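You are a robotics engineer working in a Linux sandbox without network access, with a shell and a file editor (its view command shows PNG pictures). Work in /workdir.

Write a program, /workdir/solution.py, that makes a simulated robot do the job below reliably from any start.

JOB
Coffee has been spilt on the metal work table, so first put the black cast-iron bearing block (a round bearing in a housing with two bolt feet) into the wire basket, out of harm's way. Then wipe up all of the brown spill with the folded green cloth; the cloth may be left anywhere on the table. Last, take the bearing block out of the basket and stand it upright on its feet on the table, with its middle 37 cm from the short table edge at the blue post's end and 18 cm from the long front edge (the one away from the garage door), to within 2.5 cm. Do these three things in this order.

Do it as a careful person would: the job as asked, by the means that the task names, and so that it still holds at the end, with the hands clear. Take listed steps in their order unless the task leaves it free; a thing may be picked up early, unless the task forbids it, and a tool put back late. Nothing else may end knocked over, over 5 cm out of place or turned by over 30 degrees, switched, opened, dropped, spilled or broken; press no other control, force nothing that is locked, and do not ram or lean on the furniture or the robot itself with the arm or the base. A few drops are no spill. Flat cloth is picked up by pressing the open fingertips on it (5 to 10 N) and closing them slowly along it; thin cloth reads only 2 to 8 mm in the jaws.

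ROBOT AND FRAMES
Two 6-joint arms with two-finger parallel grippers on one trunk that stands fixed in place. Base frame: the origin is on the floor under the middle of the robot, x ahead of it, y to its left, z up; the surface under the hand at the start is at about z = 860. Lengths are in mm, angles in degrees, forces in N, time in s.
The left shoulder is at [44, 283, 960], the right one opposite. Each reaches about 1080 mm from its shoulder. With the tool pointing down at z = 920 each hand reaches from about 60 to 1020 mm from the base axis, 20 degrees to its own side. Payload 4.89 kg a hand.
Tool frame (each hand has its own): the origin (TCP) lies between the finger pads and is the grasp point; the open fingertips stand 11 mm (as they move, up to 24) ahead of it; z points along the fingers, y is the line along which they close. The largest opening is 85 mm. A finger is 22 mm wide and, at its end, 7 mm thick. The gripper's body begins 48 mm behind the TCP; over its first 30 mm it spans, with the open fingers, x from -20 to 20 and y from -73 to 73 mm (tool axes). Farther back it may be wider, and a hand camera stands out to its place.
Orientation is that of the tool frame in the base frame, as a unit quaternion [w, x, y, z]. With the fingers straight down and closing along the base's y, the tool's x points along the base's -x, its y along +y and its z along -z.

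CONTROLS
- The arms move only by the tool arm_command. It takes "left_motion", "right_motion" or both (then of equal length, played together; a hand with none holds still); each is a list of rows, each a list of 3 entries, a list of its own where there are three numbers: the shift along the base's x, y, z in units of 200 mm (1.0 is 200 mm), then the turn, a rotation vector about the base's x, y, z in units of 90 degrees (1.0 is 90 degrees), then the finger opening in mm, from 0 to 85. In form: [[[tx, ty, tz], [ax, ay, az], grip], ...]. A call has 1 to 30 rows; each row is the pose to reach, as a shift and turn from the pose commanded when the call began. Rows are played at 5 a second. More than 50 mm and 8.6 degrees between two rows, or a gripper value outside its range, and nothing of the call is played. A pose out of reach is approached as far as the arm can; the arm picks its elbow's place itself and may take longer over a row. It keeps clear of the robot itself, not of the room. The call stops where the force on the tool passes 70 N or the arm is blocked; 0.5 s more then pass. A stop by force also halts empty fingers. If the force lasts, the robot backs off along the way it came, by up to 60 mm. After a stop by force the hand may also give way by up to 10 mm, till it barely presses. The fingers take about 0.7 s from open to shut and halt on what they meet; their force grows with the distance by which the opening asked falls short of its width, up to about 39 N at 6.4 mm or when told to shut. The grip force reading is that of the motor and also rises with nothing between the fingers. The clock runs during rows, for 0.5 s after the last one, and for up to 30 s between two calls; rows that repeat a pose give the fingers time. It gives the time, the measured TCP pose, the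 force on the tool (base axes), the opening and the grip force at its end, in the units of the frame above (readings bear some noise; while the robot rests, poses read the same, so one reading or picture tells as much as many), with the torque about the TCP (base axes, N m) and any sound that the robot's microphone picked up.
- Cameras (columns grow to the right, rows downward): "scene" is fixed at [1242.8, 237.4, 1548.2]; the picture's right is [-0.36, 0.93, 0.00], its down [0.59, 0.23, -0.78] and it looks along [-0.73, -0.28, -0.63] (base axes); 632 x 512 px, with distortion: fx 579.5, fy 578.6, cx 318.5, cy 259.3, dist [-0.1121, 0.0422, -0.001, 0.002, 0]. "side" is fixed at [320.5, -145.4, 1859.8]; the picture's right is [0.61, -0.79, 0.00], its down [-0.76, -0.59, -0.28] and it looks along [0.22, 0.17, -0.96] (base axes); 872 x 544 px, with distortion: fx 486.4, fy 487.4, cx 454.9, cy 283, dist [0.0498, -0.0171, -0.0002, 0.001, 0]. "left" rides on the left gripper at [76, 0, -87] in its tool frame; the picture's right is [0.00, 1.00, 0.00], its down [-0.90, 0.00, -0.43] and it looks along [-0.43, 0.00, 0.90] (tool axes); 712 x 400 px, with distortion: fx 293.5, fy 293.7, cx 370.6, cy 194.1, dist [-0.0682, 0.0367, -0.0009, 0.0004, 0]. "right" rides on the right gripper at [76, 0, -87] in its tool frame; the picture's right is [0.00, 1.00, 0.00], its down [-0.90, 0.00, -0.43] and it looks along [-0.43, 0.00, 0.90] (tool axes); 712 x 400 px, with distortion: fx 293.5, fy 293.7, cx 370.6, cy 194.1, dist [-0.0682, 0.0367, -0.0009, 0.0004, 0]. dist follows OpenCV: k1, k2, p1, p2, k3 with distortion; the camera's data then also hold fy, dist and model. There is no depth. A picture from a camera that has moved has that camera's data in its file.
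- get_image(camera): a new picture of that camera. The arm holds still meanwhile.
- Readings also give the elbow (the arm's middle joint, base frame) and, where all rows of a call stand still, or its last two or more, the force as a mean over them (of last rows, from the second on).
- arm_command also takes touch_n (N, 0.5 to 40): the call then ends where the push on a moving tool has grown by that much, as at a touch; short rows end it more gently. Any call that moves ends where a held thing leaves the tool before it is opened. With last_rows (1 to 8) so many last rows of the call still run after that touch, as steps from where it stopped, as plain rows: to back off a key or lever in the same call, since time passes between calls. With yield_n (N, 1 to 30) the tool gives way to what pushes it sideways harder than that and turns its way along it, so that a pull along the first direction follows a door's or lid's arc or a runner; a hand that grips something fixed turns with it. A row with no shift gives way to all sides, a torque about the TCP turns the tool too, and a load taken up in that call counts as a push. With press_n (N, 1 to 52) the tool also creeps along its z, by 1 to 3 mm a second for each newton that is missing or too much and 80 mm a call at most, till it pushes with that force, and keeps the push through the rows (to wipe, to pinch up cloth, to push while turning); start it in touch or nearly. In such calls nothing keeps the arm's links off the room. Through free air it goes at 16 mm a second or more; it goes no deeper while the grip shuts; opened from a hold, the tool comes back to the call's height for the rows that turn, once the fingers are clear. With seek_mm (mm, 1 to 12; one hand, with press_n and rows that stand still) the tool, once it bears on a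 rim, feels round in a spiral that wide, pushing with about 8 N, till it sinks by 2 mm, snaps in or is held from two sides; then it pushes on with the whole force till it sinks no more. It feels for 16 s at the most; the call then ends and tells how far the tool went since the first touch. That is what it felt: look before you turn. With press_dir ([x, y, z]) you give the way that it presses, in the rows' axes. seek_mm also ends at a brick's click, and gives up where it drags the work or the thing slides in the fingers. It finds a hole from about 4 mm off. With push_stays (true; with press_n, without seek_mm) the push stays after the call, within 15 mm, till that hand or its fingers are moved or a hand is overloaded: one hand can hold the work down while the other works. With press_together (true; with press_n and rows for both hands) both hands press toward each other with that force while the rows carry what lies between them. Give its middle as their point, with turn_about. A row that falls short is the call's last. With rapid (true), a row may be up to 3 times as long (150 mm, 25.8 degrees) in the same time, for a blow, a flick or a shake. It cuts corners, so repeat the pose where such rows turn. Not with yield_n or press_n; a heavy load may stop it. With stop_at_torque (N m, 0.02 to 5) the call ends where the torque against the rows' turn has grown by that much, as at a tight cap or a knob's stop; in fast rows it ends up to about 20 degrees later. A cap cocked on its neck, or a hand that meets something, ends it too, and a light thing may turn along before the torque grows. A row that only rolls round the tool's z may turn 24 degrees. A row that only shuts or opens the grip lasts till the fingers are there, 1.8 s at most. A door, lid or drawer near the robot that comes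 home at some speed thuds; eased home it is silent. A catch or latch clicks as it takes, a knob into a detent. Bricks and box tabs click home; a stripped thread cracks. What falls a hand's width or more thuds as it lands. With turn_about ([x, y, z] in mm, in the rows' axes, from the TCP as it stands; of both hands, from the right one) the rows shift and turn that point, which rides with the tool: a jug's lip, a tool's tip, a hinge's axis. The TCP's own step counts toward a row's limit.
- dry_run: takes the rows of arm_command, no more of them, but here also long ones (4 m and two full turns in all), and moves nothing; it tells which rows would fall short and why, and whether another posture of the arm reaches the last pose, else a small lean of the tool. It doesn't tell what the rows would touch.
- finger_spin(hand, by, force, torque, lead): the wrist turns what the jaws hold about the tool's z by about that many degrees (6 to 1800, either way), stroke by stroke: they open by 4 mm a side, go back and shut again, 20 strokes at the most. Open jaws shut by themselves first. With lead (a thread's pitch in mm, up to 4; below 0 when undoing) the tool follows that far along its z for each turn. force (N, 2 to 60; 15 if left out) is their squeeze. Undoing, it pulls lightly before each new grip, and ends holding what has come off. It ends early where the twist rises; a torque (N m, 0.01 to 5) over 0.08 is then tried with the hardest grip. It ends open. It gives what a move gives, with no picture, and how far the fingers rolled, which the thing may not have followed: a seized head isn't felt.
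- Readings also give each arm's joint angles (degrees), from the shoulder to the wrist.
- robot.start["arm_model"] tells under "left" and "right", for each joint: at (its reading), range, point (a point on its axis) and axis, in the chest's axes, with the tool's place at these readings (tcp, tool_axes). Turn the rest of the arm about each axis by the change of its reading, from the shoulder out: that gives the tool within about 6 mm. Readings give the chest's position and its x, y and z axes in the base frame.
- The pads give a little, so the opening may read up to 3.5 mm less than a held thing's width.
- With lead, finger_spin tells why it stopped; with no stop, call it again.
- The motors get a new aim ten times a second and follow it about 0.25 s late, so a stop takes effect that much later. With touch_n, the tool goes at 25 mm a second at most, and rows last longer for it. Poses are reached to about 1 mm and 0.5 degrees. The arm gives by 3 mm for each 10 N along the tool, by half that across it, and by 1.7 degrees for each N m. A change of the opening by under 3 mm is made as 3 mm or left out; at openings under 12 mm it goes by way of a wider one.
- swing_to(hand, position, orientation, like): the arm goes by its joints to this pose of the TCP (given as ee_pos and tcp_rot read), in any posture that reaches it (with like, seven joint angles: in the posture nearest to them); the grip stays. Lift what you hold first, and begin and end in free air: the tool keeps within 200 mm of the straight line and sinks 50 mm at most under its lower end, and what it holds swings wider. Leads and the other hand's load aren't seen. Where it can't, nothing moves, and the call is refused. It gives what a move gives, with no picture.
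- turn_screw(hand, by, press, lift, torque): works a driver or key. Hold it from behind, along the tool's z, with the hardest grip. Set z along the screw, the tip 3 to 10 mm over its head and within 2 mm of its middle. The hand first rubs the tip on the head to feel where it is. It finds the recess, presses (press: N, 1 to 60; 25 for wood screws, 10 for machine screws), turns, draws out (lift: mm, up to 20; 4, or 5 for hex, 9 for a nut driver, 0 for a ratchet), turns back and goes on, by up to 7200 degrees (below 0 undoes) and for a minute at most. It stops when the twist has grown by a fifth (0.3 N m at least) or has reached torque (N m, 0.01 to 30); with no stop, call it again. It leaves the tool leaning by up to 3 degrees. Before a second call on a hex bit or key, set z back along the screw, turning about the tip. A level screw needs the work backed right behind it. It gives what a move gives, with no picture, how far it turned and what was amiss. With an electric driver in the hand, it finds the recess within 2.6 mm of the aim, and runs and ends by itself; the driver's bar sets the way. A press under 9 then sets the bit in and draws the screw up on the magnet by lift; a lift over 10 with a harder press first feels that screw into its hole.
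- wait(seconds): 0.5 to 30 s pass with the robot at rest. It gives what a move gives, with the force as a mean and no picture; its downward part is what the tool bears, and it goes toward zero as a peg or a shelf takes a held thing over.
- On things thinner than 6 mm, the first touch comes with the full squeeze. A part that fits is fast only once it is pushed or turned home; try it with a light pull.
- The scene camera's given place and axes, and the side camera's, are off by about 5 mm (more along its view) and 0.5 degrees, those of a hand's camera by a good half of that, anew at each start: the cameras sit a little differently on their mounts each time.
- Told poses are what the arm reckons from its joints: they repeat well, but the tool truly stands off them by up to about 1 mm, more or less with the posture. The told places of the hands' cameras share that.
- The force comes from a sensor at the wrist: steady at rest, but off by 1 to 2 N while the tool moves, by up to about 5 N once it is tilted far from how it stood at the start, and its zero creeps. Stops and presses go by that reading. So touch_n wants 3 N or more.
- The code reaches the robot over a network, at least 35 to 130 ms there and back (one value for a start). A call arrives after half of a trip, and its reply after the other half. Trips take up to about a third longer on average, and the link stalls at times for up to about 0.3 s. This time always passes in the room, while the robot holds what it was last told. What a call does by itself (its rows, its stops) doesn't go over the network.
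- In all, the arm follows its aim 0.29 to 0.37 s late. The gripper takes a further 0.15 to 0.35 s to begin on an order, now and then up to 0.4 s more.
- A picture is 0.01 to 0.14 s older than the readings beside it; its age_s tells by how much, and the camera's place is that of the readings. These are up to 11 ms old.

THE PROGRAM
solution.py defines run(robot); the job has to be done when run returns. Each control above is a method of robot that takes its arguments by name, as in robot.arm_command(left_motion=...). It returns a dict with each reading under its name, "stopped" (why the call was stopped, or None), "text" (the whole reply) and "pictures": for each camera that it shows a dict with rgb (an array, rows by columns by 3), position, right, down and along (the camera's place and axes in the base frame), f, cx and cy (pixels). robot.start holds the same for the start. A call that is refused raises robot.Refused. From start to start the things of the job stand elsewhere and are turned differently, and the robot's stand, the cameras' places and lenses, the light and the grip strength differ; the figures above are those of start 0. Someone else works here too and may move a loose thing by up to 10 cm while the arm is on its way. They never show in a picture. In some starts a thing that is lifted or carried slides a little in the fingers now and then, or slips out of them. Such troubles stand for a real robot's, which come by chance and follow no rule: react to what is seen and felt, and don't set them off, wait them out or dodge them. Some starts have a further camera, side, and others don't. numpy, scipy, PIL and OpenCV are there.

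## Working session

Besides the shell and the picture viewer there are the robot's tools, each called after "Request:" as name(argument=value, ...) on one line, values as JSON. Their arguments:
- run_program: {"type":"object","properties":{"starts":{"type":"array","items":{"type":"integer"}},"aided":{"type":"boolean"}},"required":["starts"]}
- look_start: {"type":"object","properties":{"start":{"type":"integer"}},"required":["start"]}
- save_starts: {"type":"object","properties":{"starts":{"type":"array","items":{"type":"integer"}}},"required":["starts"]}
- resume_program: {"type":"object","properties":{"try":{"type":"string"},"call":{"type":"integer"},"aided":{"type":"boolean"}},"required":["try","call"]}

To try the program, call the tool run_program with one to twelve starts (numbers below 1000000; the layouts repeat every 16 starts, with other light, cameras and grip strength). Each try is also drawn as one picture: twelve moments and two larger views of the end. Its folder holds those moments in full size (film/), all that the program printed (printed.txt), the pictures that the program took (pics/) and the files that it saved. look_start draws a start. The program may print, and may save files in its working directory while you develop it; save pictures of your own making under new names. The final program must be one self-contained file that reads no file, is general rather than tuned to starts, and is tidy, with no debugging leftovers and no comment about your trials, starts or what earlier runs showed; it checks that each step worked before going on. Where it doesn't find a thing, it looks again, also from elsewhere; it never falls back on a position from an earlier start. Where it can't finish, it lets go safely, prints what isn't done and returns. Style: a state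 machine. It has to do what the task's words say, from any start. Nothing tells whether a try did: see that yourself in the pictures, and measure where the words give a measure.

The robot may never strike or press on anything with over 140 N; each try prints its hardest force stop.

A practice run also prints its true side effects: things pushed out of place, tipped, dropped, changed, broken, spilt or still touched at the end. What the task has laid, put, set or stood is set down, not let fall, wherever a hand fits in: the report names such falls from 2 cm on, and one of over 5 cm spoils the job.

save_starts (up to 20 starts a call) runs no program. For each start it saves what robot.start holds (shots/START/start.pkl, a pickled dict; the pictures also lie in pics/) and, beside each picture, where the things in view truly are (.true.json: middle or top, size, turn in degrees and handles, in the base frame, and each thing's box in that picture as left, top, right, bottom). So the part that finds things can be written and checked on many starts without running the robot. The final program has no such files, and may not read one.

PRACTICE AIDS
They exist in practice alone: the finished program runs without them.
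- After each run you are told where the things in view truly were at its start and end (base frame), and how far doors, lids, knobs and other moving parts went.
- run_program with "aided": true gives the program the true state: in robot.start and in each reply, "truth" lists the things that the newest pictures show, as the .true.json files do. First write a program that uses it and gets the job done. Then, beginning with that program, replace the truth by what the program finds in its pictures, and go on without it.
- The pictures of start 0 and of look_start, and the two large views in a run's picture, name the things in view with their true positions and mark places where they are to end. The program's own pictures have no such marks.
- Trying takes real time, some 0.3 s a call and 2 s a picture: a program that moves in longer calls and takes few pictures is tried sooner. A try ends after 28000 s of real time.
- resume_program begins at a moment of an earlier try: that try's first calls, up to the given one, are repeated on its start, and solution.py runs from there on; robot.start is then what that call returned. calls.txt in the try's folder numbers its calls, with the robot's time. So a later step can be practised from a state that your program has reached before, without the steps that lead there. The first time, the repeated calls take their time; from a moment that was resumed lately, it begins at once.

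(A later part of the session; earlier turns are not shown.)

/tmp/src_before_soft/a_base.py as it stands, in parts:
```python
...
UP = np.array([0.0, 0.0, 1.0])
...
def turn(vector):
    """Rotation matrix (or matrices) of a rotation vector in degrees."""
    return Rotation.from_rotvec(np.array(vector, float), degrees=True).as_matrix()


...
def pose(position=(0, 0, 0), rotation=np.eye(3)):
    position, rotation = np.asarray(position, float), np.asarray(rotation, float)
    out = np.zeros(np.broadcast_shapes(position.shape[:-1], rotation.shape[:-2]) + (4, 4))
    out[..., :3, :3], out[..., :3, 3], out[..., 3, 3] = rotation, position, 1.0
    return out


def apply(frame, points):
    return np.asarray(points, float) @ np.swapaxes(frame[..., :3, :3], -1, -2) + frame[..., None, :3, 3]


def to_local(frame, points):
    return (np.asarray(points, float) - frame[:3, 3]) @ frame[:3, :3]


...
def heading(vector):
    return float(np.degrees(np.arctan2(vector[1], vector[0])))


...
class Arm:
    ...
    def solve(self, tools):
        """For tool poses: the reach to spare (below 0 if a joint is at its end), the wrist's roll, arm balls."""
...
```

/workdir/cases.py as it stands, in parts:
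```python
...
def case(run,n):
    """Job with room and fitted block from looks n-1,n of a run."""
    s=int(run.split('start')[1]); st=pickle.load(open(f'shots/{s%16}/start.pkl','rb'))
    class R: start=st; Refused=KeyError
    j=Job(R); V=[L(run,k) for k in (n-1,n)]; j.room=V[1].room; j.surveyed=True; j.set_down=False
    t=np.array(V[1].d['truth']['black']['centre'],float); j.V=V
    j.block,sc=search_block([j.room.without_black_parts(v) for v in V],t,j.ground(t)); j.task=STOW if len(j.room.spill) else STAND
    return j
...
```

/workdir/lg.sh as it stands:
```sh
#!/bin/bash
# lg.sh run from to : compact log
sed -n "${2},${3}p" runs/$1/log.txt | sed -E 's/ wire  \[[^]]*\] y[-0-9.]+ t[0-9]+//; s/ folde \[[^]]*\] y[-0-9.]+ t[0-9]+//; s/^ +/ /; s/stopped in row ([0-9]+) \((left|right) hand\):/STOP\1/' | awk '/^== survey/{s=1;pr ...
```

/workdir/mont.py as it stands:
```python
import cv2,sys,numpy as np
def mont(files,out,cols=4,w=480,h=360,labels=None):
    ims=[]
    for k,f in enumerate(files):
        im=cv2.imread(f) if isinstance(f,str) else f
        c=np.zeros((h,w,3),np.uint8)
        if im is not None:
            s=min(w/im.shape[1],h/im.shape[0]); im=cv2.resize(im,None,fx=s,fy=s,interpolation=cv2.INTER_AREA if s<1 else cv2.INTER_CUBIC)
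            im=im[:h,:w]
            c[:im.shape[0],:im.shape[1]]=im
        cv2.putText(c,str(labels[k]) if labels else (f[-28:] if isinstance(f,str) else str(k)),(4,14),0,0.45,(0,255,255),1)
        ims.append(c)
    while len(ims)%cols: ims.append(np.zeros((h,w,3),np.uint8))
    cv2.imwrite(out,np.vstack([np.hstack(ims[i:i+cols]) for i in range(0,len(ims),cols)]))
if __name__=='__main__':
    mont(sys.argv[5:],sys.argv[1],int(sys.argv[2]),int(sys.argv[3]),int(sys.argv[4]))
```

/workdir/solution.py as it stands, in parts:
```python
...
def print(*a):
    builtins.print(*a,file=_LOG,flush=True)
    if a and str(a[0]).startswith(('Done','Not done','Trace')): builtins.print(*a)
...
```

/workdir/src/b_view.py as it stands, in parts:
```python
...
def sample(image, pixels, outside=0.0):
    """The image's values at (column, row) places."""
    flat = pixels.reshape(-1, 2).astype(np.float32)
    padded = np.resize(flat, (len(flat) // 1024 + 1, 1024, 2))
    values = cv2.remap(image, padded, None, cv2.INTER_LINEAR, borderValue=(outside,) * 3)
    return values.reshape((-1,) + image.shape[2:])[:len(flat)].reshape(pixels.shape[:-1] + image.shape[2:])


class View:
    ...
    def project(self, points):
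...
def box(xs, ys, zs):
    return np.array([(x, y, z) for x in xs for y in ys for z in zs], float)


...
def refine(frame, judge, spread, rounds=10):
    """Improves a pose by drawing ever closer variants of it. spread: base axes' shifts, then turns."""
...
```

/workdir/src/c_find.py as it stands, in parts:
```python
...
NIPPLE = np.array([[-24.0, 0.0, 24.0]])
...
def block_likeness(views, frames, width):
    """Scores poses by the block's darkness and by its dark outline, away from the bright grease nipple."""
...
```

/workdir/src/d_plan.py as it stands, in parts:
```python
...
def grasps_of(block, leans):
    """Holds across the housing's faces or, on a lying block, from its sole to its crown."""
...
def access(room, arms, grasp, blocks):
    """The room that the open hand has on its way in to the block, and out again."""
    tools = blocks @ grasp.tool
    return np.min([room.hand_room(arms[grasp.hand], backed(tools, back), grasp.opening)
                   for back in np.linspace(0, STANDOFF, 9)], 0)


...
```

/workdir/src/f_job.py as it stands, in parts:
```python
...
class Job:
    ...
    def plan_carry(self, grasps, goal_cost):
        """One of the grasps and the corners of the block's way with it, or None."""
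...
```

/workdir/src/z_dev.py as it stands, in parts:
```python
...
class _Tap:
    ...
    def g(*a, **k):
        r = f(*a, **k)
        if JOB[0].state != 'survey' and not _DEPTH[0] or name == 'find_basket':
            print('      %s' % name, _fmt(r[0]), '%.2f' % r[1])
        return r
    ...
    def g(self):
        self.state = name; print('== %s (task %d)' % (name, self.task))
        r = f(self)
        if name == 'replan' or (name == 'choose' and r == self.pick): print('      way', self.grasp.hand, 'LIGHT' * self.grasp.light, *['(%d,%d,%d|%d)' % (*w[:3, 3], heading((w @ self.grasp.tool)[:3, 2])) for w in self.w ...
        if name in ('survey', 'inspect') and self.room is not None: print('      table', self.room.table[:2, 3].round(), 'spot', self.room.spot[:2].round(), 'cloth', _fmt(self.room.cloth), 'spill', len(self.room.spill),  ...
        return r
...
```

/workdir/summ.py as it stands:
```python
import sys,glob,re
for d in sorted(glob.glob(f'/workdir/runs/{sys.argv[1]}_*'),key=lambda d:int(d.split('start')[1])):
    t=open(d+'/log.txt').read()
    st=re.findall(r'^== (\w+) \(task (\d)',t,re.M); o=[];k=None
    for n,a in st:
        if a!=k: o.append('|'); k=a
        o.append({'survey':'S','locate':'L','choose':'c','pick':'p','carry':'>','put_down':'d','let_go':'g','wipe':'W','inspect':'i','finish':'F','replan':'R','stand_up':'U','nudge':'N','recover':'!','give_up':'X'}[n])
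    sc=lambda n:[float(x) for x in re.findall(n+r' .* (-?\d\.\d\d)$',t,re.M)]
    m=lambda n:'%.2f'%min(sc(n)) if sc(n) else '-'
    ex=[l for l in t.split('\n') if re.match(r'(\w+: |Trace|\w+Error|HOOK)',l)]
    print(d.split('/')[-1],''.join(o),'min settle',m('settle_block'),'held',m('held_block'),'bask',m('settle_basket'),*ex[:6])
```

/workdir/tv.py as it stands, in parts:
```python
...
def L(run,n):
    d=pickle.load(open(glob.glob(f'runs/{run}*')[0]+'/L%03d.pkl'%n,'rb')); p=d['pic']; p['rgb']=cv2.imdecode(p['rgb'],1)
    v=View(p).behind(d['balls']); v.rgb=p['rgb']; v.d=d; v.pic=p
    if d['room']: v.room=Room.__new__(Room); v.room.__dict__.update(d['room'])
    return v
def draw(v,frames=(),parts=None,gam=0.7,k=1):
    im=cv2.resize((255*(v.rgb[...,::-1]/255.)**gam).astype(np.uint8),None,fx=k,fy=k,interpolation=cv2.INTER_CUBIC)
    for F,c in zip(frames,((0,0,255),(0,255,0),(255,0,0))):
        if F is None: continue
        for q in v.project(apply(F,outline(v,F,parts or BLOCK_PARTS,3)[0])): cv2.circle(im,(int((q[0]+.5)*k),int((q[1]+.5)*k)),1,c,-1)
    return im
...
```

Request:
run_program(starts=[112,113,114,115,116,117,118,119], aided=true)

```text
start 112: the program ran to its end; ended at 254 s after 138 calls; force stops 0; side effects: none; picture: runs/031_start112/film.png
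truly, at the start (base frame, mm): black pillow block bearing middle [873.0, 13.0, 893.0], turned -90.0 degrees; wire parts basket top [549.0, -279.0, 874.0], turned -167.0 degrees; folded cleaning cloth middle [631.0, 254.0, 870.0], turned 94.0 degrees; table front strip top [575.0, -420.0, 860.0], turned -90.0 degrees; wire parts basket middle [549.0, -279.0, 960.0], turned -167.0 degrees; split coupling cover middle [860.0, 276.0, 892.0], turned -90.0 degrees; dark v-belt sheave middle [854.0, 152.0, 872.0], turned -90.0 degrees
truly, at the end (base frame, mm): black pillow block bearing middle [621.0, -6.0, 893.0], turned -152.0 degrees; wire parts basket top [549.0, -279.0, 874.0], turned -167.0 degrees; folded cleaning cloth middle [615.0, 253.0, 870.0], turned 94.0 degrees; table front strip top [575.0, -420.0, 860.0], turned -90.0 degrees
truly, parts that move: bearing inner ring turns from 0 (shut) to 360 (open) degrees: 0 at the start, -15.6 to 0 on the way, -14.3 at the end; long puller jaw turns from -4 (shut) to 45 (open) degrees: -0 at the start, -0 to -0 on the way, -0 at the end; short puller jaw turns from -4 (shut) to 45 (open) degrees: -0 at the start, -0 to -0 on the way, -0 at the end; puller forcing screw turns from 0 (shut) to 6912 (open) degrees: 1440 at the start, 1440 to 1440 on the way, 1440 at the end; puller screw point slides from 0 (shut) to 24 (open) mm: 5 at the start, 5 to 5 on the way, 5 at the end
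Done.

start 113: the program ran to its end; ended at 504 s after 246 calls; force stops 0; side effects: none; picture: runs/031_start113/film.png
truly, at the start (base frame, mm): black pillow block bearing middle [855.0, 14.0, 893.0], turned -90.0 degrees; wire parts basket top [570.0, -260.0, 874.0], turned 0.0 degrees; folded cleaning cloth middle [592.0, 235.0, 870.0], turned 128.0 degrees; table front strip top [575.0, -420.0, 860.0], turned -90.0 degrees; wire parts basket middle [570.0, -260.0, 960.0], turned 0.0 degrees; split coupling cover middle [860.0, 276.0, 892.0], turned -90.0 degrees; dark v-belt sheave middle [855.0, 152.0, 872.0], turned -90.0 degrees
truly, at the end (base frame, mm): black pillow block bearing middle [620.0, -3.0, 893.0], turned -75.0 degrees; wire parts basket top [569.0, -261.0, 874.0], turned 0.0 degrees; folded cleaning cloth middle [681.0, 229.0, 870.0], turned 146.0 degrees; table front strip top [575.0, -420.0, 860.0], turned -90.0 degrees
truly, parts that move: bearing inner ring turns from 0 (shut) to 360 (open) degrees: 0 at the start, -10.4 to 14.3 on the way, -3.4 at the end; long puller jaw turns from -4 (shut) to 45 (open) degrees: -0 at the start, -0 to -0 on the way, -0 at the end; short puller jaw turns from -4 (shut) to 45 (open) degrees: -0 at the start, -0 to -0 on the way, -0 at the end; puller forcing screw turns from 0 (shut) to 6912 (open) degrees: 1440 at the start, 1440 to 1440 on the way, 1440 at the end; puller screw point slides from 0 (shut) to 24 (open) mm: 5 at the start, 5 to 5 on the way, 5 at the end
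Done.

start 114: the program ran to its end; ended at 253 s after 134 calls; force stops 0; side effects: none; picture: runs/031_start114/film.png
truly, at the start (base frame, mm): black pillow block bearing middle [923.0, 63.0, 893.0], turned -90.0 degrees; wire parts basket top [620.0, -210.0, 874.0], turned 0.0 degrees; folded cleaning cloth middle [665.0, 301.0, 870.0], turned -14.0 degrees; table front strip top [625.0, -370.0, 860.0], turned -90.0 degrees; wire parts basket middle [620.0, -210.0, 960.0], turned 0.0 degrees
truly, at the end (base frame, mm): black pillow block bearing middle [670.0, 42.0, 893.0], turned -75.0 degrees; wire parts basket top [620.0, -210.0, 874.0], turned 0.0 degrees; folded cleaning cloth middle [660.0, 300.0, 870.0], turned -14.0 degrees; table front strip top [625.0, -370.0, 860.0], turned -90.0 degrees
truly, parts that move: bearing inner ring turns from 0 (shut) to 360 (open) degrees: 0 at the start, -39.1 to 0.2 on the way, -38.2 at the end; long puller jaw turns from -4 (shut) to 45 (open) degrees: -0 at the start, -0 to -0 on the way, -0 at the end; short puller jaw turns from -4 (shut) to 45 (open) degrees: -0 at the start, -0 to -0 on the way, -0 at the end; puller forcing screw turns from 0 (shut) to 6912 (open) degrees: 1440 at the start, 1440 to 1440 on the way, 1440 at the end; puller screw point slides from 0 (shut) to 24 (open) mm: 5 at the start, 5 to 5 on the way, 5 at the end
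Done.

start 115: the program ran to its end; ended at 319 s after 139 calls; force stops 0; side effects: none; picture: runs/031_start115/film.png
truly, at the start (base frame, mm): black pillow block bearing middle [923.0, 13.0, 893.0], turned -90.0 degrees; wire parts basket top [601.0, -245.0, 874.0], turned -63.0 degrees; folded cleaning cloth middle [711.0, 227.0, 870.0], turned 143.0 degrees; table front strip top [625.0, -420.0, 860.0], turned -90.0 degrees; wire parts basket middle [601.0, -245.0, 960.0], turned -63.0 degrees
truly, at the end (base frame, mm): black pillow block bearing middle [669.0, -7.0, 893.0], turned -68.0 degrees; wire parts basket top [619.0, -231.0, 874.0], turned -68.0 degrees; folded cleaning cloth middle [663.0, 254.0, 870.0], turned 142.0 degrees; table front strip top [625.0, -420.0, 860.0], turned -90.0 degrees
truly, parts that move: bearing inner ring turns from 0 (shut) to 360 (open) degrees: 0 at the start, -2.5 to 1.9 on the way, -2.5 at the end; long puller jaw turns from -4 (shut) to 45 (open) degrees: -0 at the start, -0 to -0 on the way, -0 at the end; short puller jaw turns from -4 (shut) to 45 (open) degrees: -0 at the start, -0 to -0 on the way, -0 at the end; puller forcing screw turns from 0 (shut) to 6912 (open) degrees: 1440 at the start, 1440 to 1440 on the way, 1440 at the end; puller screw point slides from 0 (shut) to 24 (open) mm: 5 at the start, 5 to 5 on the way, 5 at the end
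Done.

start 116: the program ran to its end; ended at 229 s after 107 calls; force stops 0; side effects: none; picture: runs/031_start116/film.png
truly, at the start (base frame, mm): black pillow block bearing middle [807.0, -18.0, 893.0], turned -90.0 degrees; wire parts basket top [506.0, -307.0, 874.0], turned -85.0 degrees; folded cleaning cloth middle [577.0, 215.0, 870.0], turned -77.0 degrees; table front strip top [525.0, -470.0, 860.0], turned -90.0 degrees; wire parts basket middle [506.0, -307.0, 960.0], turned -85.0 degrees; split coupling cover middle [810.0, 226.0, 892.0], turned -90.0 degrees; dark v-belt sheave middle [805.0, 102.0, 872.0], turned -90.0 degrees; bearing inner ring middle [805.0, -18.0, 892.0], turned to 0.0 degrees (shut 0.0, open 360.0); polished stepped shaft middle [872.0, 76.0, 873.0], turned -90.0 degrees
truly, at the end (base frame, mm): black pillow block bearing middle [576.0, -53.0, 893.0], turned -160.0 degrees; wire parts basket top [506.0, -307.0, 874.0], turned -85.0 degrees; folded cleaning cloth middle [564.0, 212.0, 870.0], turned -78.0 degrees; table front strip top [525.0, -470.0, 860.0], turned -90.0 degrees; wire parts basket middle [506.0, -307.0, 960.0], turned -85.0 degrees
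truly, parts that move: bearing inner ring turns from 0 (shut) to 360 (open) degrees: 0 at the start, 0 to 3.2 on the way, 3.2 at the end; long puller jaw turns from -4 (shut) to 45 (open) degrees: -0 at the start, -0 to -0 on the way, -0 at the end; short puller jaw turns from -4 (shut) to 45 (open) degrees: -0 at the start, -0 to -0 on the way, -0 at the end; puller forcing screw turns from 0 (shut) to 6912 (open) degrees: 1440 at the start, 1440 to 1440 on the way, 1440 at the end; puller screw point slides from 0 (shut) to 24 (open) mm: 5 at the start, 5 to 5 on the way, 5 at the end
Done.

start 117: the program ran to its end; ended at 250 s after 121 calls; force stops 0; side effects: none; picture: runs/031_start117/film.png
truly, at the start (base frame, mm): black pillow block bearing middle [804.0, 53.0, 893.0], turned -90.0 degrees; wire parts basket top [520.0, -210.0, 874.0], turned 0.0 degrees; folded cleaning cloth middle [463.0, 286.0, 870.0], turned -179.0 degrees; table front strip top [525.0, -370.0, 860.0], turned -90.0 degrees; wire parts basket middle [520.0, -210.0, 960.0], turned 0.0 degrees; split coupling cover middle [810.0, 326.0, 892.0], turned -90.0 degrees; dark v-belt sheave middle [804.0, 202.0, 872.0], turned -90.0 degrees; bearing inner ring middle [802.0, 53.0, 892.0], turned to 0.0 degrees (shut 0.0, open 360.0); polished stepped shaft middle [872.0, 177.0, 873.0], turned -90.0 degrees
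truly, at the end (base frame, mm): black pillow block bearing middle [570.0, 44.0, 893.0], turned 30.0 degrees; wire parts basket top [520.0, -210.0, 874.0], turned 0.0 degrees; folded cleaning cloth middle [558.0, 304.0, 870.0], turned -178.0 degrees; table front strip top [525.0, -370.0, 860.0], turned -90.0 degrees
truly, parts that move: bearing inner ring turns from 0 (shut) to 360 (open) degrees: 0 at the start, 0 to 19.9 on the way, 18.5 at the end; long puller jaw turns from -4 (shut) to 45 (open) degrees: -0 at the start, -0 to -0 on the way, -0 at the end; short puller jaw turns from -4 (shut) to 45 (open) degrees: -0 at the start, -0 to -0 on the way, -0 at the end; puller forcing screw turns from 0 (shut) to 6912 (open) degrees: 1440 at the start, 1440 to 1440 on the way, 1440 at the end; puller screw point slides from 0 (shut) to 24 (open) mm: 5 at the start, 5 to 5 on the way, 5 at the end
Done.

start 118: the program ran to its end; ended at 405 s after 186 calls; force stops 0; side effects: none; picture: runs/031_start118/film.png
truly, at the start (base frame, mm): black pillow block bearing middle [923.0, 13.0, 893.0], turned -90.0 degrees; wire parts basket top [590.0, -239.0, 868.0], turned 94.0 degrees; folded cleaning cloth middle [715.0, 227.0, 870.0], turned -16.0 degrees; table front strip top [625.0, -420.0, 860.0], turned -90.0 degrees; wire parts basket middle [586.0, -239.0, 954.0], turned 94.0 degrees
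truly, at the end (base frame, mm): black pillow block bearing middle [671.0, -3.0, 893.0], turned -131.0 degrees; wire parts basket top [590.0, -239.0, 868.0], turned 94.0 degrees; folded cleaning cloth middle [660.0, 253.0, 870.0], turned -19.0 degrees; table front strip top [625.0, -420.0, 860.0], turned -90.0 degrees
truly, parts that move: bearing inner ring turns from 0 (shut) to 360 (open) degrees: 0 at the start, -21.4 to 3.1 on the way, -1.8 at the end; long puller jaw turns from -4 (shut) to 45 (open) degrees: -0 at the start, -0 to -0 on the way, -0 at the end; short puller jaw turns from -4 (shut) to 45 (open) degrees: -0 at the start, -0 to -0 on the way, -0 at the end; puller forcing screw turns from 0 (shut) to 6912 (open) degrees: 1440 at the start, 1440 to 1440 on the way, 1440 at the end; puller screw point slides from 0 (shut) to 24 (open) mm: 5 at the start, 5 to 5 on the way, 5 at the end
Done.

start 119: the program ran to its end; ended at 415 s after 203 calls; force stops 0; side effects: none; picture: runs/031_start119/film.png
truly, at the start (base frame, mm): black pillow block bearing middle [873.0, 63.0, 893.0], turned -90.0 degrees; wire parts basket top [541.0, -201.0, 874.0], turned -24.0 degrees; folded cleaning cloth middle [567.0, 279.0, 870.0], turned 130.0 degrees; table front strip top [575.0, -370.0, 860.0], turned -90.0 degrees; wire parts basket middle [541.0, -201.0, 960.0], turned -24.0 degrees
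truly, at the end (base frame, mm): black pillow block bearing middle [622.0, 47.0, 893.0], turned -54.0 degrees; wire parts basket top [540.0, -204.0, 874.0], turned -24.0 degrees; folded cleaning cloth middle [617.0, 299.0, 870.0], turned 131.0 degrees; table front strip top [575.0, -370.0, 860.0], turned -90.0 degrees
truly, parts that move: bearing inner ring turns from 0 (shut) to 360 (open) degrees: 0 at the start, -37.1 to 0.2 on the way, -34.7 at the end; long puller jaw turns from -4 (shut) to 45 (open) degrees: -0 at the start, -0 to -0 on the way, -0 at the end; short puller jaw turns from -4 (shut) to 45 (open) degrees: -0 at the start, -0 to -0 on the way, -0 at the end; puller forcing screw turns from 0 (shut) to 6912 (open) degrees: 1440 at the start, 1440 to 1440 on the way, 1440 at the end; puller screw point slides from 0 (shut) to 24 (open) mm: 5 at the start, 5 to 5 on the way, 5 at the end
Done.
```

```bash
cd /workdir; python3 summ.py 031 | cut -c1-260; for d in runs/031_*; do echo -n "${d#runs/031_} "; grep "BM" $d/log.txt | awk '{printf "%s%s %s/%s/%s(%s) | ", substr($2,1,1), ($3=="True"?"!":""), $5,$7,$9,$11}'; echo; done | cut -c1-700
```

```text
031_start112 |SLcp>R>dgcp>dgc|Wi|Lcp>dgc|F min settle 0.76 held 0.73 bask -
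031_start113 |SLcp>gLcp>gLcp>R>dgcp>gLcp>gSLcp>gSLcp>dgc|Wi|Lcp>dgc|F min settle 0.62 held 0.62 bask -
031_start114 |SLcp>gLcp>R>dgc|Wi|Lcp>dgc|F min settle 0.72 held 0.67 bask -
031_start115 |SLcpcp>dgc|Wi|Lcp>R>dgSLcp>dgc|F min settle 0.70 held 0.50 bask -
031_start116 |SLcp>dgc|Wi|Lcp>dgc|F min settle 0.68 held 0.69 bask -
031_start117 |SLcp>gLcp>dgc|Wi|Lcp>dgc|F min settle 0.64 held 0.64 bask -
031_start118 |SLcpNgLcpNgLcp>gLcp>gLcp>dgc|Wi|Lcp>gLcp>dgc|F min settle 0.43 held 0.59 bask -
031_start119 |SLcp>R>dgcp>gSLcpNgSLcp>dgc|Wi|Lcp>dgc|F min settle 0.42 held 0.68 bask -
start112 c 0.75/1/1(15) | c 0.75/1/1(15) | c 0.73/0/1(15) | c 0.67/0/1(15) | c 0.74/1/1(15) | c 0.57/2/1(15) | c 0.57/2/1(15) | c 0.71/0/1(15) | c 0.72/0/1(15) | p 0.59/1/0(15) | c 0.65/1/1(15) | c 0.71/1/1(15) | c 0.69/1/2(15) | c 0.57/1/1(15) | i 0.84/0/0(15) | p 0.86/1/0(15) | c 0.63/2/0(15) | c 0.58/2/1(15) | c 0.73/1/1(15) | c 0.74/1/1(15) | 
start113 c 0.49/1/0(15) | c 0.44/1/0(15) | c 0.55/1/0(15) | c 0.46/1/0(15) | c 0.56/1/0(15) | c 0.57/1/0(15) | p 0.22/4/1(22) | p 0.11/6/5(22) | c 0.29/4/1(22) | p 0.25/1/4(22) | c 0.28/4/2(22) | c 0.40/4/2(22) | c 0.50/7/1(22) | c 0.73/4/1(22) | c 0.66/5/2(22) | p 0.69/8/0(22) | i 0.60/1/1(15) | p 0.74/9/1(22) | c 0.73/8/1(22) | c 0.72/10/2(22) | c 0.76/8/2(22) | c 0.70/9/2(22) | c 0.46/11/3(22) | c 0.41/9/1(22) | 
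start114 c 0.64/2/1(16) | c 0.60/1/1(16) | c 0.52/1/1(16) | c 0.47/1/3(16) | c 0.69/1/1(16) | c 0.70/2/1(16) | c 0.62/2/1(16) | c 0.70/2/1(16) | c 0.72/2/1(16) | c 0.72/2/2(16) | i 0.74/1/2(16) | p 0.76/2/1(16) | c 0.80/2/0(16) | c 0.69/1/1(16) | c 0.73/1/1(16) | c 0.66/2/0(16) | c 0.73/1/0(16) | c 0.71/1/1(16) | 
start115 c 0.52/1/0(16) | c 0.52/2/0(16) | c 0.38/3/1(16) | c 0.46/2/0(16) | c 0.28/4/1(16) | i 0.54/1/1(16) | p 0.60/1/2(16) | c! 0.51/23/11(16) | p 0.65/2/1(16) | c 0.40/12/6(16) | c 0.38/13/8(16) | c 0.46/12/6(16) | c 0.51/13/7(16) | 
start116 c 0.81/2/1(15) | c 0.78/2/1(15) | c 0.60/2/1(15) | c 0.77/2/1(15) | c 0.48/3/1(15) | c 0.49/3/0(15) | i 0.84/2/0(15) | p 0.82/2/1(15) | c 0.48/3/1(15) | c 0.49/3/1(15) | c 0.49/3/0(15) | c 0.76/2/0(15) | c 0.62/2/0(15) | 
start117 c 0.53/1/1(16) | c 0.56/2/0(16) | c 0.52/1/0(16) | c 0.52/1/1(16) | c 0.52/1/0(16) | c 0.49/2/0(16) | c 0.52/1/0(16) | i 0.74/2/0(16) | p 0.74/1/1(16) | c 0.72/2/1(16) | c 0.57/2/1(16) | c 0.66/2/1(16) | c 0.69/1/0(16) | 
start118 c 0.53/2/1(16) | c 0.52/2/1(16) | c 0.50/2/1(16) | c 0.38/2/1(16) | c 0.51/2/2(16) | c 0.38/2/1(16) | c 0.31/4/2(16) | i 0.60/2/1(16) | p 0.48/2/0(16) | c 0.28/5/1(16) | c 0.29/4/1(16) | c 0.34/3/1(16) | c 0.48/3/6(16) | c 0.33/2/0(16) | 
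start119 c 0.62/3/1(16) | c 0.63/3/1(16) | c 0.59/3/1(16) | c 0.61/3/1(16) | c 0.58/3/2(16) | c 0.45/4/2(16) | c 0.45/5/0(16) | c 0.53/3/1(16) | c 0.58/3/1(16) | p 0.69/11/1(21) | c 0.44/13/11(21) | c 0.56/14/7(21) | p 0.56/4/1(16) | p 0.64/9/6(21) | c 0.35/12/9(21) | c 0.35/8/9(21) | c 0.39/9/9(21) | c 0.50/1/1(21) | i 0.75/3/0(16) | p 0.73/5/1(21) | c 0.65/5/1(21) | c 0.47/2/2(21) | c 0.44/2/3(21) | c 0.38/2/1(21) | c 0.30/4/3(21) | 
```

```bash
cd /workdir && for r in 031_start115 013_start51 031_start119 031_start113; do echo $r; grep -n "wire" runs/$r/log.txt | sed -E 's/ black \[[^]]*\] y[-0-9.]+ t[0-9]+//; s/ folde.*//' | awk '{k=$6 $7 $8; if(k!=p) {if(q!="")print q; print}; p=k; q=$0}' | head -8; done; n=$(grep -n "BM carry True" runs/031_start115/log.txt | cut -d: -f1); ./lg.sh 031_start115 $((n-14)) $((n+3))
```

```text
031_start115
6:   look 0 right wire  [601, -245, 960] y-63.0 t0
143:   look 29 left wire  [601, -245, 960] y-63.0 t0
149:   look 30 left wire  [620, -231, 960] y-68.0 t0
157:   look 32 left wire  [620, -231, 960] y-68.0 t0
165:   look 33 left wire  [612, -226, 960] y-68.0 t5
212:   look 42 left wire  [612, -226, 960] y-68.0 t5
218:   look 43 left wire  [619, -231, 960] y-68.0 t0
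013_start51
6:   look 0 right wire  [601, -245, 960] y-63.0 t0
031_start119
6:   look 0 right wire  [541, -201, 960] y-24.0 t0
134:   look 34 left wire  [541, -201, 960] y-24.0 t0
140:   look 35 right wire  [540, -204, 960] y-24.0 t0
267:   look 63 right wire  [540, -204, 960] y-24.0 t0
275:   look 64 right wire  [541, -204, 960] y-24.0 t0
324:   look 73 right wire  [541, -204, 960] y-24.0 t0
330:   look 74 right wire  [540, -204, 960] y-24.0 t0
031_start113
6:   look 0 right wire  [570, -260, 960] y0.0 t0
292:   look 64 left wire  [570, -260, 960] y0.0 t0
299:   look 65 right wire  [569, -261, 960] y0.0 t0
 look 27 right black [600, -246, 907] y-64.0 t0
 BM pick False score 0.60 off 1 turn 2 doubt 16
 look 28 left black [600, -246, 907] y-64.0 t0
 settle_block [ 599 -244  908] yaw 116 tilt 2 roll -0 0.76
 t202.1 l n7 [ 576 -208  954] yaw -64 err 0.4 w 48.1 f [-0.4, 2.9, 0.4]   
 look 29 left black [600, -246, 907] y-64.0 t0
 settle_block [ 599 -245  906] yaw 116 tilt 0 roll 0 0.76
 t205.5 l n12 [ 593 -243  912] yaw -64 err 1.1 w 48.1 f [0.5, 3.0, 0.7] {'touch_n': 6}  
 t209.0 l n6 [ 592 -242  913] yaw -64 err 1.4 w 31.2 f [-0.2, 2.9, 0.3]   
== carry (task 2)
 t211.3 l n3 [ 594 -243  927] yaw -63 err 0.8 w 31.2 f [0.0, 2.7, -5.4]   
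 look 30 left black [600, -246, 924] y-63.0 t0
 held_block [ 602 -247  921] yaw 117 tilt 0 roll 0 0.50
 look 31 right black [600, -246, 924] y-63.0 t0
 BM carry True score 0.51 off 23 turn 11 doubt 16
== replan (task 2)
 way left  (603,-237,921|-68)
== carry (task 2)
```

```bash
cd /workdir && ./lg.sh 031_start118 24 125 | grep -v "BM\|search_block" | cut -c1-150
```

```text
== locate (task 0)
 t42.9 l n12 [ 854   37 1026] yaw -20 err 0.9 w 85.0 f [-0.1, 0.0, -0.3]   
 look 4 left black [923, 13, 893] y-90.0 t0
 t50.3 l n8 [ 888   76 1027] yaw -60 err 1.0 w 85.0 f [-0.1, -0.2, -0.1]   
 look 5 left black [923, 13, 893] y-90.0 t0
== choose (task 0)
 way left LIGHT (922,13,892|-12) (914,13,892|-12) (906,13,892|-12) (898,13,892|-20) (890,13,892|-27)
== pick (task 0)
 t57.5 l n11 [ 814   34 1002] yaw -7 err 0.4 w 85.0 f [1.1, -0.1, -0.8]   
 t59.9 l n6 [ 814   34 1002] yaw -7 err 0.1 w 80.3 f [0.8, -0.2, -1.3]   
 look 6 left black [923, 13, 893] y-90.0 t0
 settle_block [919  13 895] yaw -90 tilt 5 roll 4 0.81
 t62.3 l n7 [860  21 950] yaw -7 err 0.5 w 80.3 f [0.1, -0.6, -1.1]   
 look 7 left black [923, 13, 893] y-90.0 t0
 settle_block [921  12 893] yaw -88 tilt 3 roll -3 0.86
 t65.7 l n12 [908  12 916] yaw -5 err 0.3 w 80.3 f [0.2, -0.4, -0.8] {'touch_n': 6}  
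 t68.1 l n6 [908  12 918] yaw -5 err 2.1 w 57.2 f [0.6, 0.5, 2.2]   
== nudge (task 0)
 t70.1 l n8 [895  14 918] yaw -6 err 18.1 w 0.0 f [0.7, -0.6, -1.0] {'touch_n': 25} STOP4 the held t 
== let_go (task 0)
 t72.9 l n6 [895  14 918] yaw -6 err 0.2 w 80.6 f [0.7, -0.8, -1.3]   
 t75.4 l n9 [ 800   36 1004] yaw -6 err 0.3 w 80.6 f [0.7, -0.6, -1.6]   
 look 8 left black [936, -11, 893] y-78.0 t0
 settle_block [915  -3 893] yaw 79 tilt 2 roll -1 0.43
== locate (task 0)
 t78.1 l n7 [ 837   14 1028] yaw 0 err 0.6 w 80.6 f [-0.4, 0.4, -0.2]   
 look 9 left black [936, -11, 893] y-78.0 t0
 t84.9 l n10 [ 878   90 1079] yaw -60 err 1.1 w 80.6 f [-0.8, -0.3, 0.0]   
 look 10 left black [936, -11, 893] y-78.0 t0
== choose (task 0)
 way left LIGHT (935,-10,892|-11) (927,-10,892|-11) (919,-10,892|-11) (911,-2,892|-11) (903,5,892|-11)
== pick (task 0)
 t93.3 l n18 [ 872   -2 1034] yaw -148 err 0.4 w 80.6 f [0.1, 0.1, 0.1]   
 look 11 left black [936, -11, 893] y-78.0 t0
 settle_block [933 -12 893] yaw 102 tilt 1 roll 0 0.56
 t95.7 l n7 [903  -9 967] yaw -152 err 0.3 w 80.6 f [-0.1, 0.2, 0.2]   
 look 12 left black [936, -11, 893] y-78.0 t0
 settle_block [934 -12 894] yaw 103 tilt 2 roll -0 0.65
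 t99.0 l n11 [927 -14 918] yaw -154 err 0.4 w 80.6 f [-0.2, -0.2, 0.2] {'touch_n': 6}  
 t101.6 l n6 [927 -14 920] yaw -156 err 1.2 w 62.6 f [-0.3, 2.7, 2.1]   
== nudge (task 0)
 t104.3 l n10 [896   3 923] yaw -152 err 4.0 w 62.3 f [2.7, -2.8, 5.8] {'touch_n': 25}  
== let_go (task 0)
 t107.1 l n6 [896   3 923] yaw -153 err 0.4 w 80.6 f [0.2, -0.3, 0.1]   
 t109.7 l n9 [ 840   12 1035] yaw -150 err 5.5 w 80.6 f [0.3, -0.3, -0.6]   
 look 13 left black [905, 3, 893] y-79.0 t0
 settle_block [903   1 893] yaw 101 tilt 1 roll 1 0.69
== locate (task 0)
 t114.6 l n18 [ 868   67 1033] yaw -60 err 1.2 w 80.6 f [-0.3, -0.6, 0.2]   
 look 14 left black [905, 3, 893] y-79.0 t0
 t119.4 l n3 [ 869   65 1026] yaw -60 err 0.5 w 80.6 f [-0.1, -0.1, 0.4]   
 look 15 left black [905, 3, 893] y-79.0 t0
== choose (task 0)
 way left  (909,10,907|-85) (892,24,907|-85) (780,16,907|-115) (627,-74,907|-160) (613,-107,988|-160) (620,-203,988|-115) (622,-235,965|-100) (590,-23
== pick (task 0)
 t125.2 l n7 [883  88 998] yaw -78 err 0.4 w 80.6 f [0.2, -0.9, -0.1]   
 t127.8 l n6 [883  88 999] yaw -78 err 0.3 w 47.5 f [0.2, -0.8, -0.4]   
 look 16 left black [905, 3, 893] y-79.0 t0
 settle_block [905   3 892] yaw 102 tilt 0 roll 0 0.72
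 t130.2 l n7 [894  42 940] yaw -78 err 1.1 w 47.5 f [0.0, -0.5, 0.2]   
 look 17 left black [905, 3, 893] y-79.0 t0
 settle_block [906   2 893] yaw 103 tilt 1 roll -1 0.77
 t133.5 l n12 [900   5 899] yaw -77 err 1.0 w 47.5 f [0.0, 0.3, 0.0] {'touch_n': 6}  
 t135.9 l n6 [900   6 899] yaw -76 err 0.3 w 31.3 f [-0.3, 0.4, 0.2]   
== carry (task 0)
 t137.5 l n4 [905  15 912] yaw -86 err 0.7 w 31.3 f [-0.1, 0.1, -6.6]   
 look 18 left black [910, 12, 907] y-86.0 t1
 held_block [910  11 906] yaw 94 tilt 2 roll -0 0.73
 look 19 right black [910, 12, 907] y-86.0 t1
 t139.5 l n4 [888  30 915] yaw -86 err 2.3 w 31.3 f [-1.0, 1.0, 2.4]   
 look 20 left black [893, 28, 893] y-85.0 t0
 held_block [894  24 892] yaw 94 tilt 7 roll -0 0.59
== let_go (task 0)
 t142.7 l n6 [888  30 915] yaw -86 err 0.1 w 47.9 f [0.3, -0.5, -0.3]   
 t145.3 l n9 [ 881  113 1014] yaw -85 err 1.8 w 47.9 f [0.0, -0.8, -0.7]   
 look 21 left black [893, 28, 893] y-85.0 t0
 settle_block [893  29 894] yaw 96 tilt 0 roll -0 0.70
== locate (task 0)
 t148.0 l n7 [ 864   82 1042] yaw -60 err 0.5 w 47.9 f [0.3, 0.4, -0.1]   
 look 22 left black [893, 28, 893] y-85.0 t0
```

```bash
cd /workdir && sed -n 22,34p runs/031_start118/log.txt | cut -c1-140; cat > t10.py <<'E'
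exec(open('cases.py').read().split("CASES=")[0])
j=case('031_start118',5); r=j.room; b=j.block
for flip in (0,180):
    bb=b@pose(rotation=turn(flip*UP))
    print(bb[:3,3].round(),round(heading(bb[:3,0])),bb[2,:3].round(2),to_local(r.table,bb[:3,3]).round())
    for lean in (40,25,10,52):
        print(lean,[(g.hand[0],round(float(access(r,j.body.arms,g,bb[None])[0]),1),round(float(j.body.arms[g.hand].solve(bb@g.tool)[0]))) for g in grasps_of(bb,(lean,))])
    j.block=bb
    for leans in ((40,),(25,10)):
        p=j.plan_carry(grasps_of(bb,leans),j.goal_cost); print(leans,p and (p[0].hand,[w[:3,3].round().tolist() for w in p[1]]))
E
python3 t10.py
```

```text
      search_block [ 785 -290  907] yaw -89 tilt 81 roll -81 0.32
      table [490. 366.] spot [670.  -4.] cloth [715 229 860] yaw 75 tilt 0 roll 0 spill 1467 [654.  52. 860.]
== locate (task 0)
   t42.9 l n12 [ 854   37 1026] yaw -20 err 0.9 w 85.0 f [-0.1, 0.0, -0.3]   
   look 4 left black [923, 13, 893] y-90.0 t0 folde [715, 227, 870] y-16.0 t0
      search_block [923  14 892] yaw -91 tilt 1 roll -1 0.86
      search_block [923  14 893] yaw -91 tilt 1 roll -1 0.86
      search_block [910 145 903] yaw 21 tilt 87 roll 60 0.53
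      search_block [ 827 -120  918] yaw 88 tilt 0 roll -0 0.26
      search_block [902 167 901] yaw -124 tilt 93 roll 60 0.45
   t50.3 l n8 [ 888   76 1027] yaw -60 err 1.0 w 85.0 f [-0.1, -0.2, -0.1]   
   look 5 left black [923, 13, 893] y-90.0 t0 folde [715, 227, 870] y-16.0 t0
      search_block [923  13 893] yaw -90 tilt 1 roll -0 0.77
[923.  13. 893.] -90 [-0.01 -0.01  1.  ] [ 433. -353.   33.]
40 [('r', -50.0, 8), ('r', -50.0, -145), ('l', -50.0, -133), ('l', 1.8, 16)]
25 [('r', -50.0, -15), ('r', -50.0, -114), ('l', -50.0, -103), ('l', -50.0, -7)]
10 [('r', -50.0, -43), ('r', -50.0, -83), ('l', -50.0, -73), ('l', -50.0, -34)]
52 [('r', -14.8, 23), ('r', -50.0, -170), ('l', -50.0, -158), ('l', -11.2, 30)]
(40,) None
(25, 10) None
[923.  13. 893.] 90 [0.01 0.01 1.  ] [ 433. -353.   33.]
40 [('r', -50.0, -137), ('r', 10.8, 17), ('l', 10.8, 24), ('l', -50.0, -126)]
25 [('r', -50.0, -106), ('r', -50.0, -7), ('l', -50.0, 1), ('l', -50.0, -96)]
10 [('r', -50.0, -75), ('r', -50.0, -35), ('l', -50.0, -26), ('l', -50.0, -65)]
52 [('r', -50.0, -163), ('r', -14.7, 31), ('l', -11.2, 39), ('l', -50.0, -151)]
(40,) ('left', [[926.0, 11.0, 907.0], [892.0, 25.0, 907.0], [781.0, 17.0, 907.0], [611.0, -76.0, 907.0], [598.0, -109.0, 988.0], [603.0, -189.0, 988.0], [591.0, -238.0, 965.0], [591.0, -238.0, 921.0]])
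(25, 10) None
```

```bash
cd /workdir && cat > t11.py <<'E'
exec(open('tv.py').read())
ims=[]
runs=[d[5:] for d in sorted(glob.glob('runs/031_*')+glob.glob('runs/029_*')+glob.glob('runs/027_*')+glob.glob('runs/013_*'))]
for run in runs:
    V=[L(run,k) for k in (4,5)]
    if V[1].d['state']!='locate' or 'black' not in V[0].d['truth']: continue
    t=np.array(V[0].d['truth']['black']['centre'],float); o=[]
    def judge(fr,w): return block_likeness(V,fr,w)-0.01*np.abs(fr[:,2,3]-892)
    F=[refine(pose(t-[0,0,1],turn(y*UP)),judge,(3,3,1,0,0,3)) for y in (90,-90)]
    for v in V:
        for f,_ in F:
            o.append(float(np.clip((v.usual-sample(v.tone,v.project(apply(f,box([-24,-26],[0],[24,26]))))-0.3)/0.6,-1,1).mean()))
        c=v.project(t).astype(int); im=draw(v,k=1)
        for (f,_),col in zip(F,((0,255,0),(0,0,255))):
            q=v.project(apply(f,NIPPLE))[0]; cv2.circle(im,(int(q[0]),int(q[1])),9,col,1)
        x=np.clip(c[0]-70,0,712-140); y=np.clip(c[1]-70,0,400-140); ims.append(im[y:y+140,x:x+140])
    print(run,'gain %.3f'%(F[0][1]-F[1][1]),'dark at nipple true/flip',np.round(o,1))
ims=ims[:40]
cv2.imwrite('v/a.png',np.vstack([np.hstack(ims[k:k+10]) for k in range(0,40,10)]))
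E
python3 t11.py
```

```text
013_start0 gain 0.045 dark at nipple true/flip [-0.9  1.  -0.4  1. ]
013_start48 gain 0.045 dark at nipple true/flip [-0.9  1.  -0.3  1. ]
013_start49 gain 0.047 dark at nipple true/flip [-0.7  1.  -0.3  1. ]
013_start5 gain 0.045 dark at nipple true/flip [-0.9  0.9 -0.6  1. ]
013_start50 gain 0.008 dark at nipple true/flip [-0.7  1.  -1.   1. ]
013_start51 gain -0.002 dark at nipple true/flip [-1.   1.  -0.8  1. ]
013_start52 gain 0.045 dark at nipple true/flip [-0.9  0.9 -0.6  1. ]
013_start53 gain 0.065 dark at nipple true/flip [-0.7  1.  -0.7  1. ]
013_start55 gain 0.059 dark at nipple true/flip [-0.6  1.  -0.5  1. ]
013_start56 gain 0.042 dark at nipple true/flip [-1.   1.  -0.6  1. ]
027_start64 gain 0.024 dark at nipple true/flip [-1.   1.  -0.9  1. ]
027_start65 gain 0.042 dark at nipple true/flip [-0.6  1.  -0.8  1. ]
027_start66 gain -0.004 dark at nipple true/flip [-0.7  0.8 -0.9  1. ]
027_start70 gain -0.007 dark at nipple true/flip [-0.9  1.  -0.9  1. ]
027_start71 gain 0.040 dark at nipple true/flip [-0.7  1.  -0.9  1. ]
027_start74 gain 0.036 dark at nipple true/flip [-0.7  1.  -0.9  1. ]
029_start65 gain 0.043 dark at nipple true/flip [-0.8  1.  -0.9  1. ]
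029_start67 gain -0.011 dark at nipple true/flip [-1.   1.  -0.9  1. ]
029_start68 gain 0.059 dark at nipple true/flip [-0.8  1.  -0.2  1. ]
029_start69 gain 0.063 dark at nipple true/flip [-0.8  1.   0.1  1. ]
029_start72 gain 0.051 dark at nipple true/flip [-0.9  1.  -0.5  1. ]
029_start74 gain 0.030 dark at nipple true/flip [-0.6  1.  -0.9  1. ]
031_start112 gain 0.034 dark at nipple true/flip [-0.9  1.  -0.6  1. ]
031_start113 gain 0.048 dark at nipple true/flip [-0.8  1.  -0.7  1. ]
031_start114 gain 0.020 dark at nipple true/flip [-0.5  1.  -0.9  1. ]
031_start115 gain -0.001 dark at nipple true/flip [-0.9  1.  -1.   1. ]
031_start116 gain 0.053 dark at nipple true/flip [-0.8  1.  -0.4  1. ]
031_start117 gain 0.074 dark at nipple true/flip [-0.8  1.  -0.6  1. ]
031_start118 gain -0.005 dark at nipple true/flip [-1.   1.  -0.8  1. ]
031_start119 gain 0.058 dark at nipple true/flip [-0.2  1.  -0.2  1. ]
```

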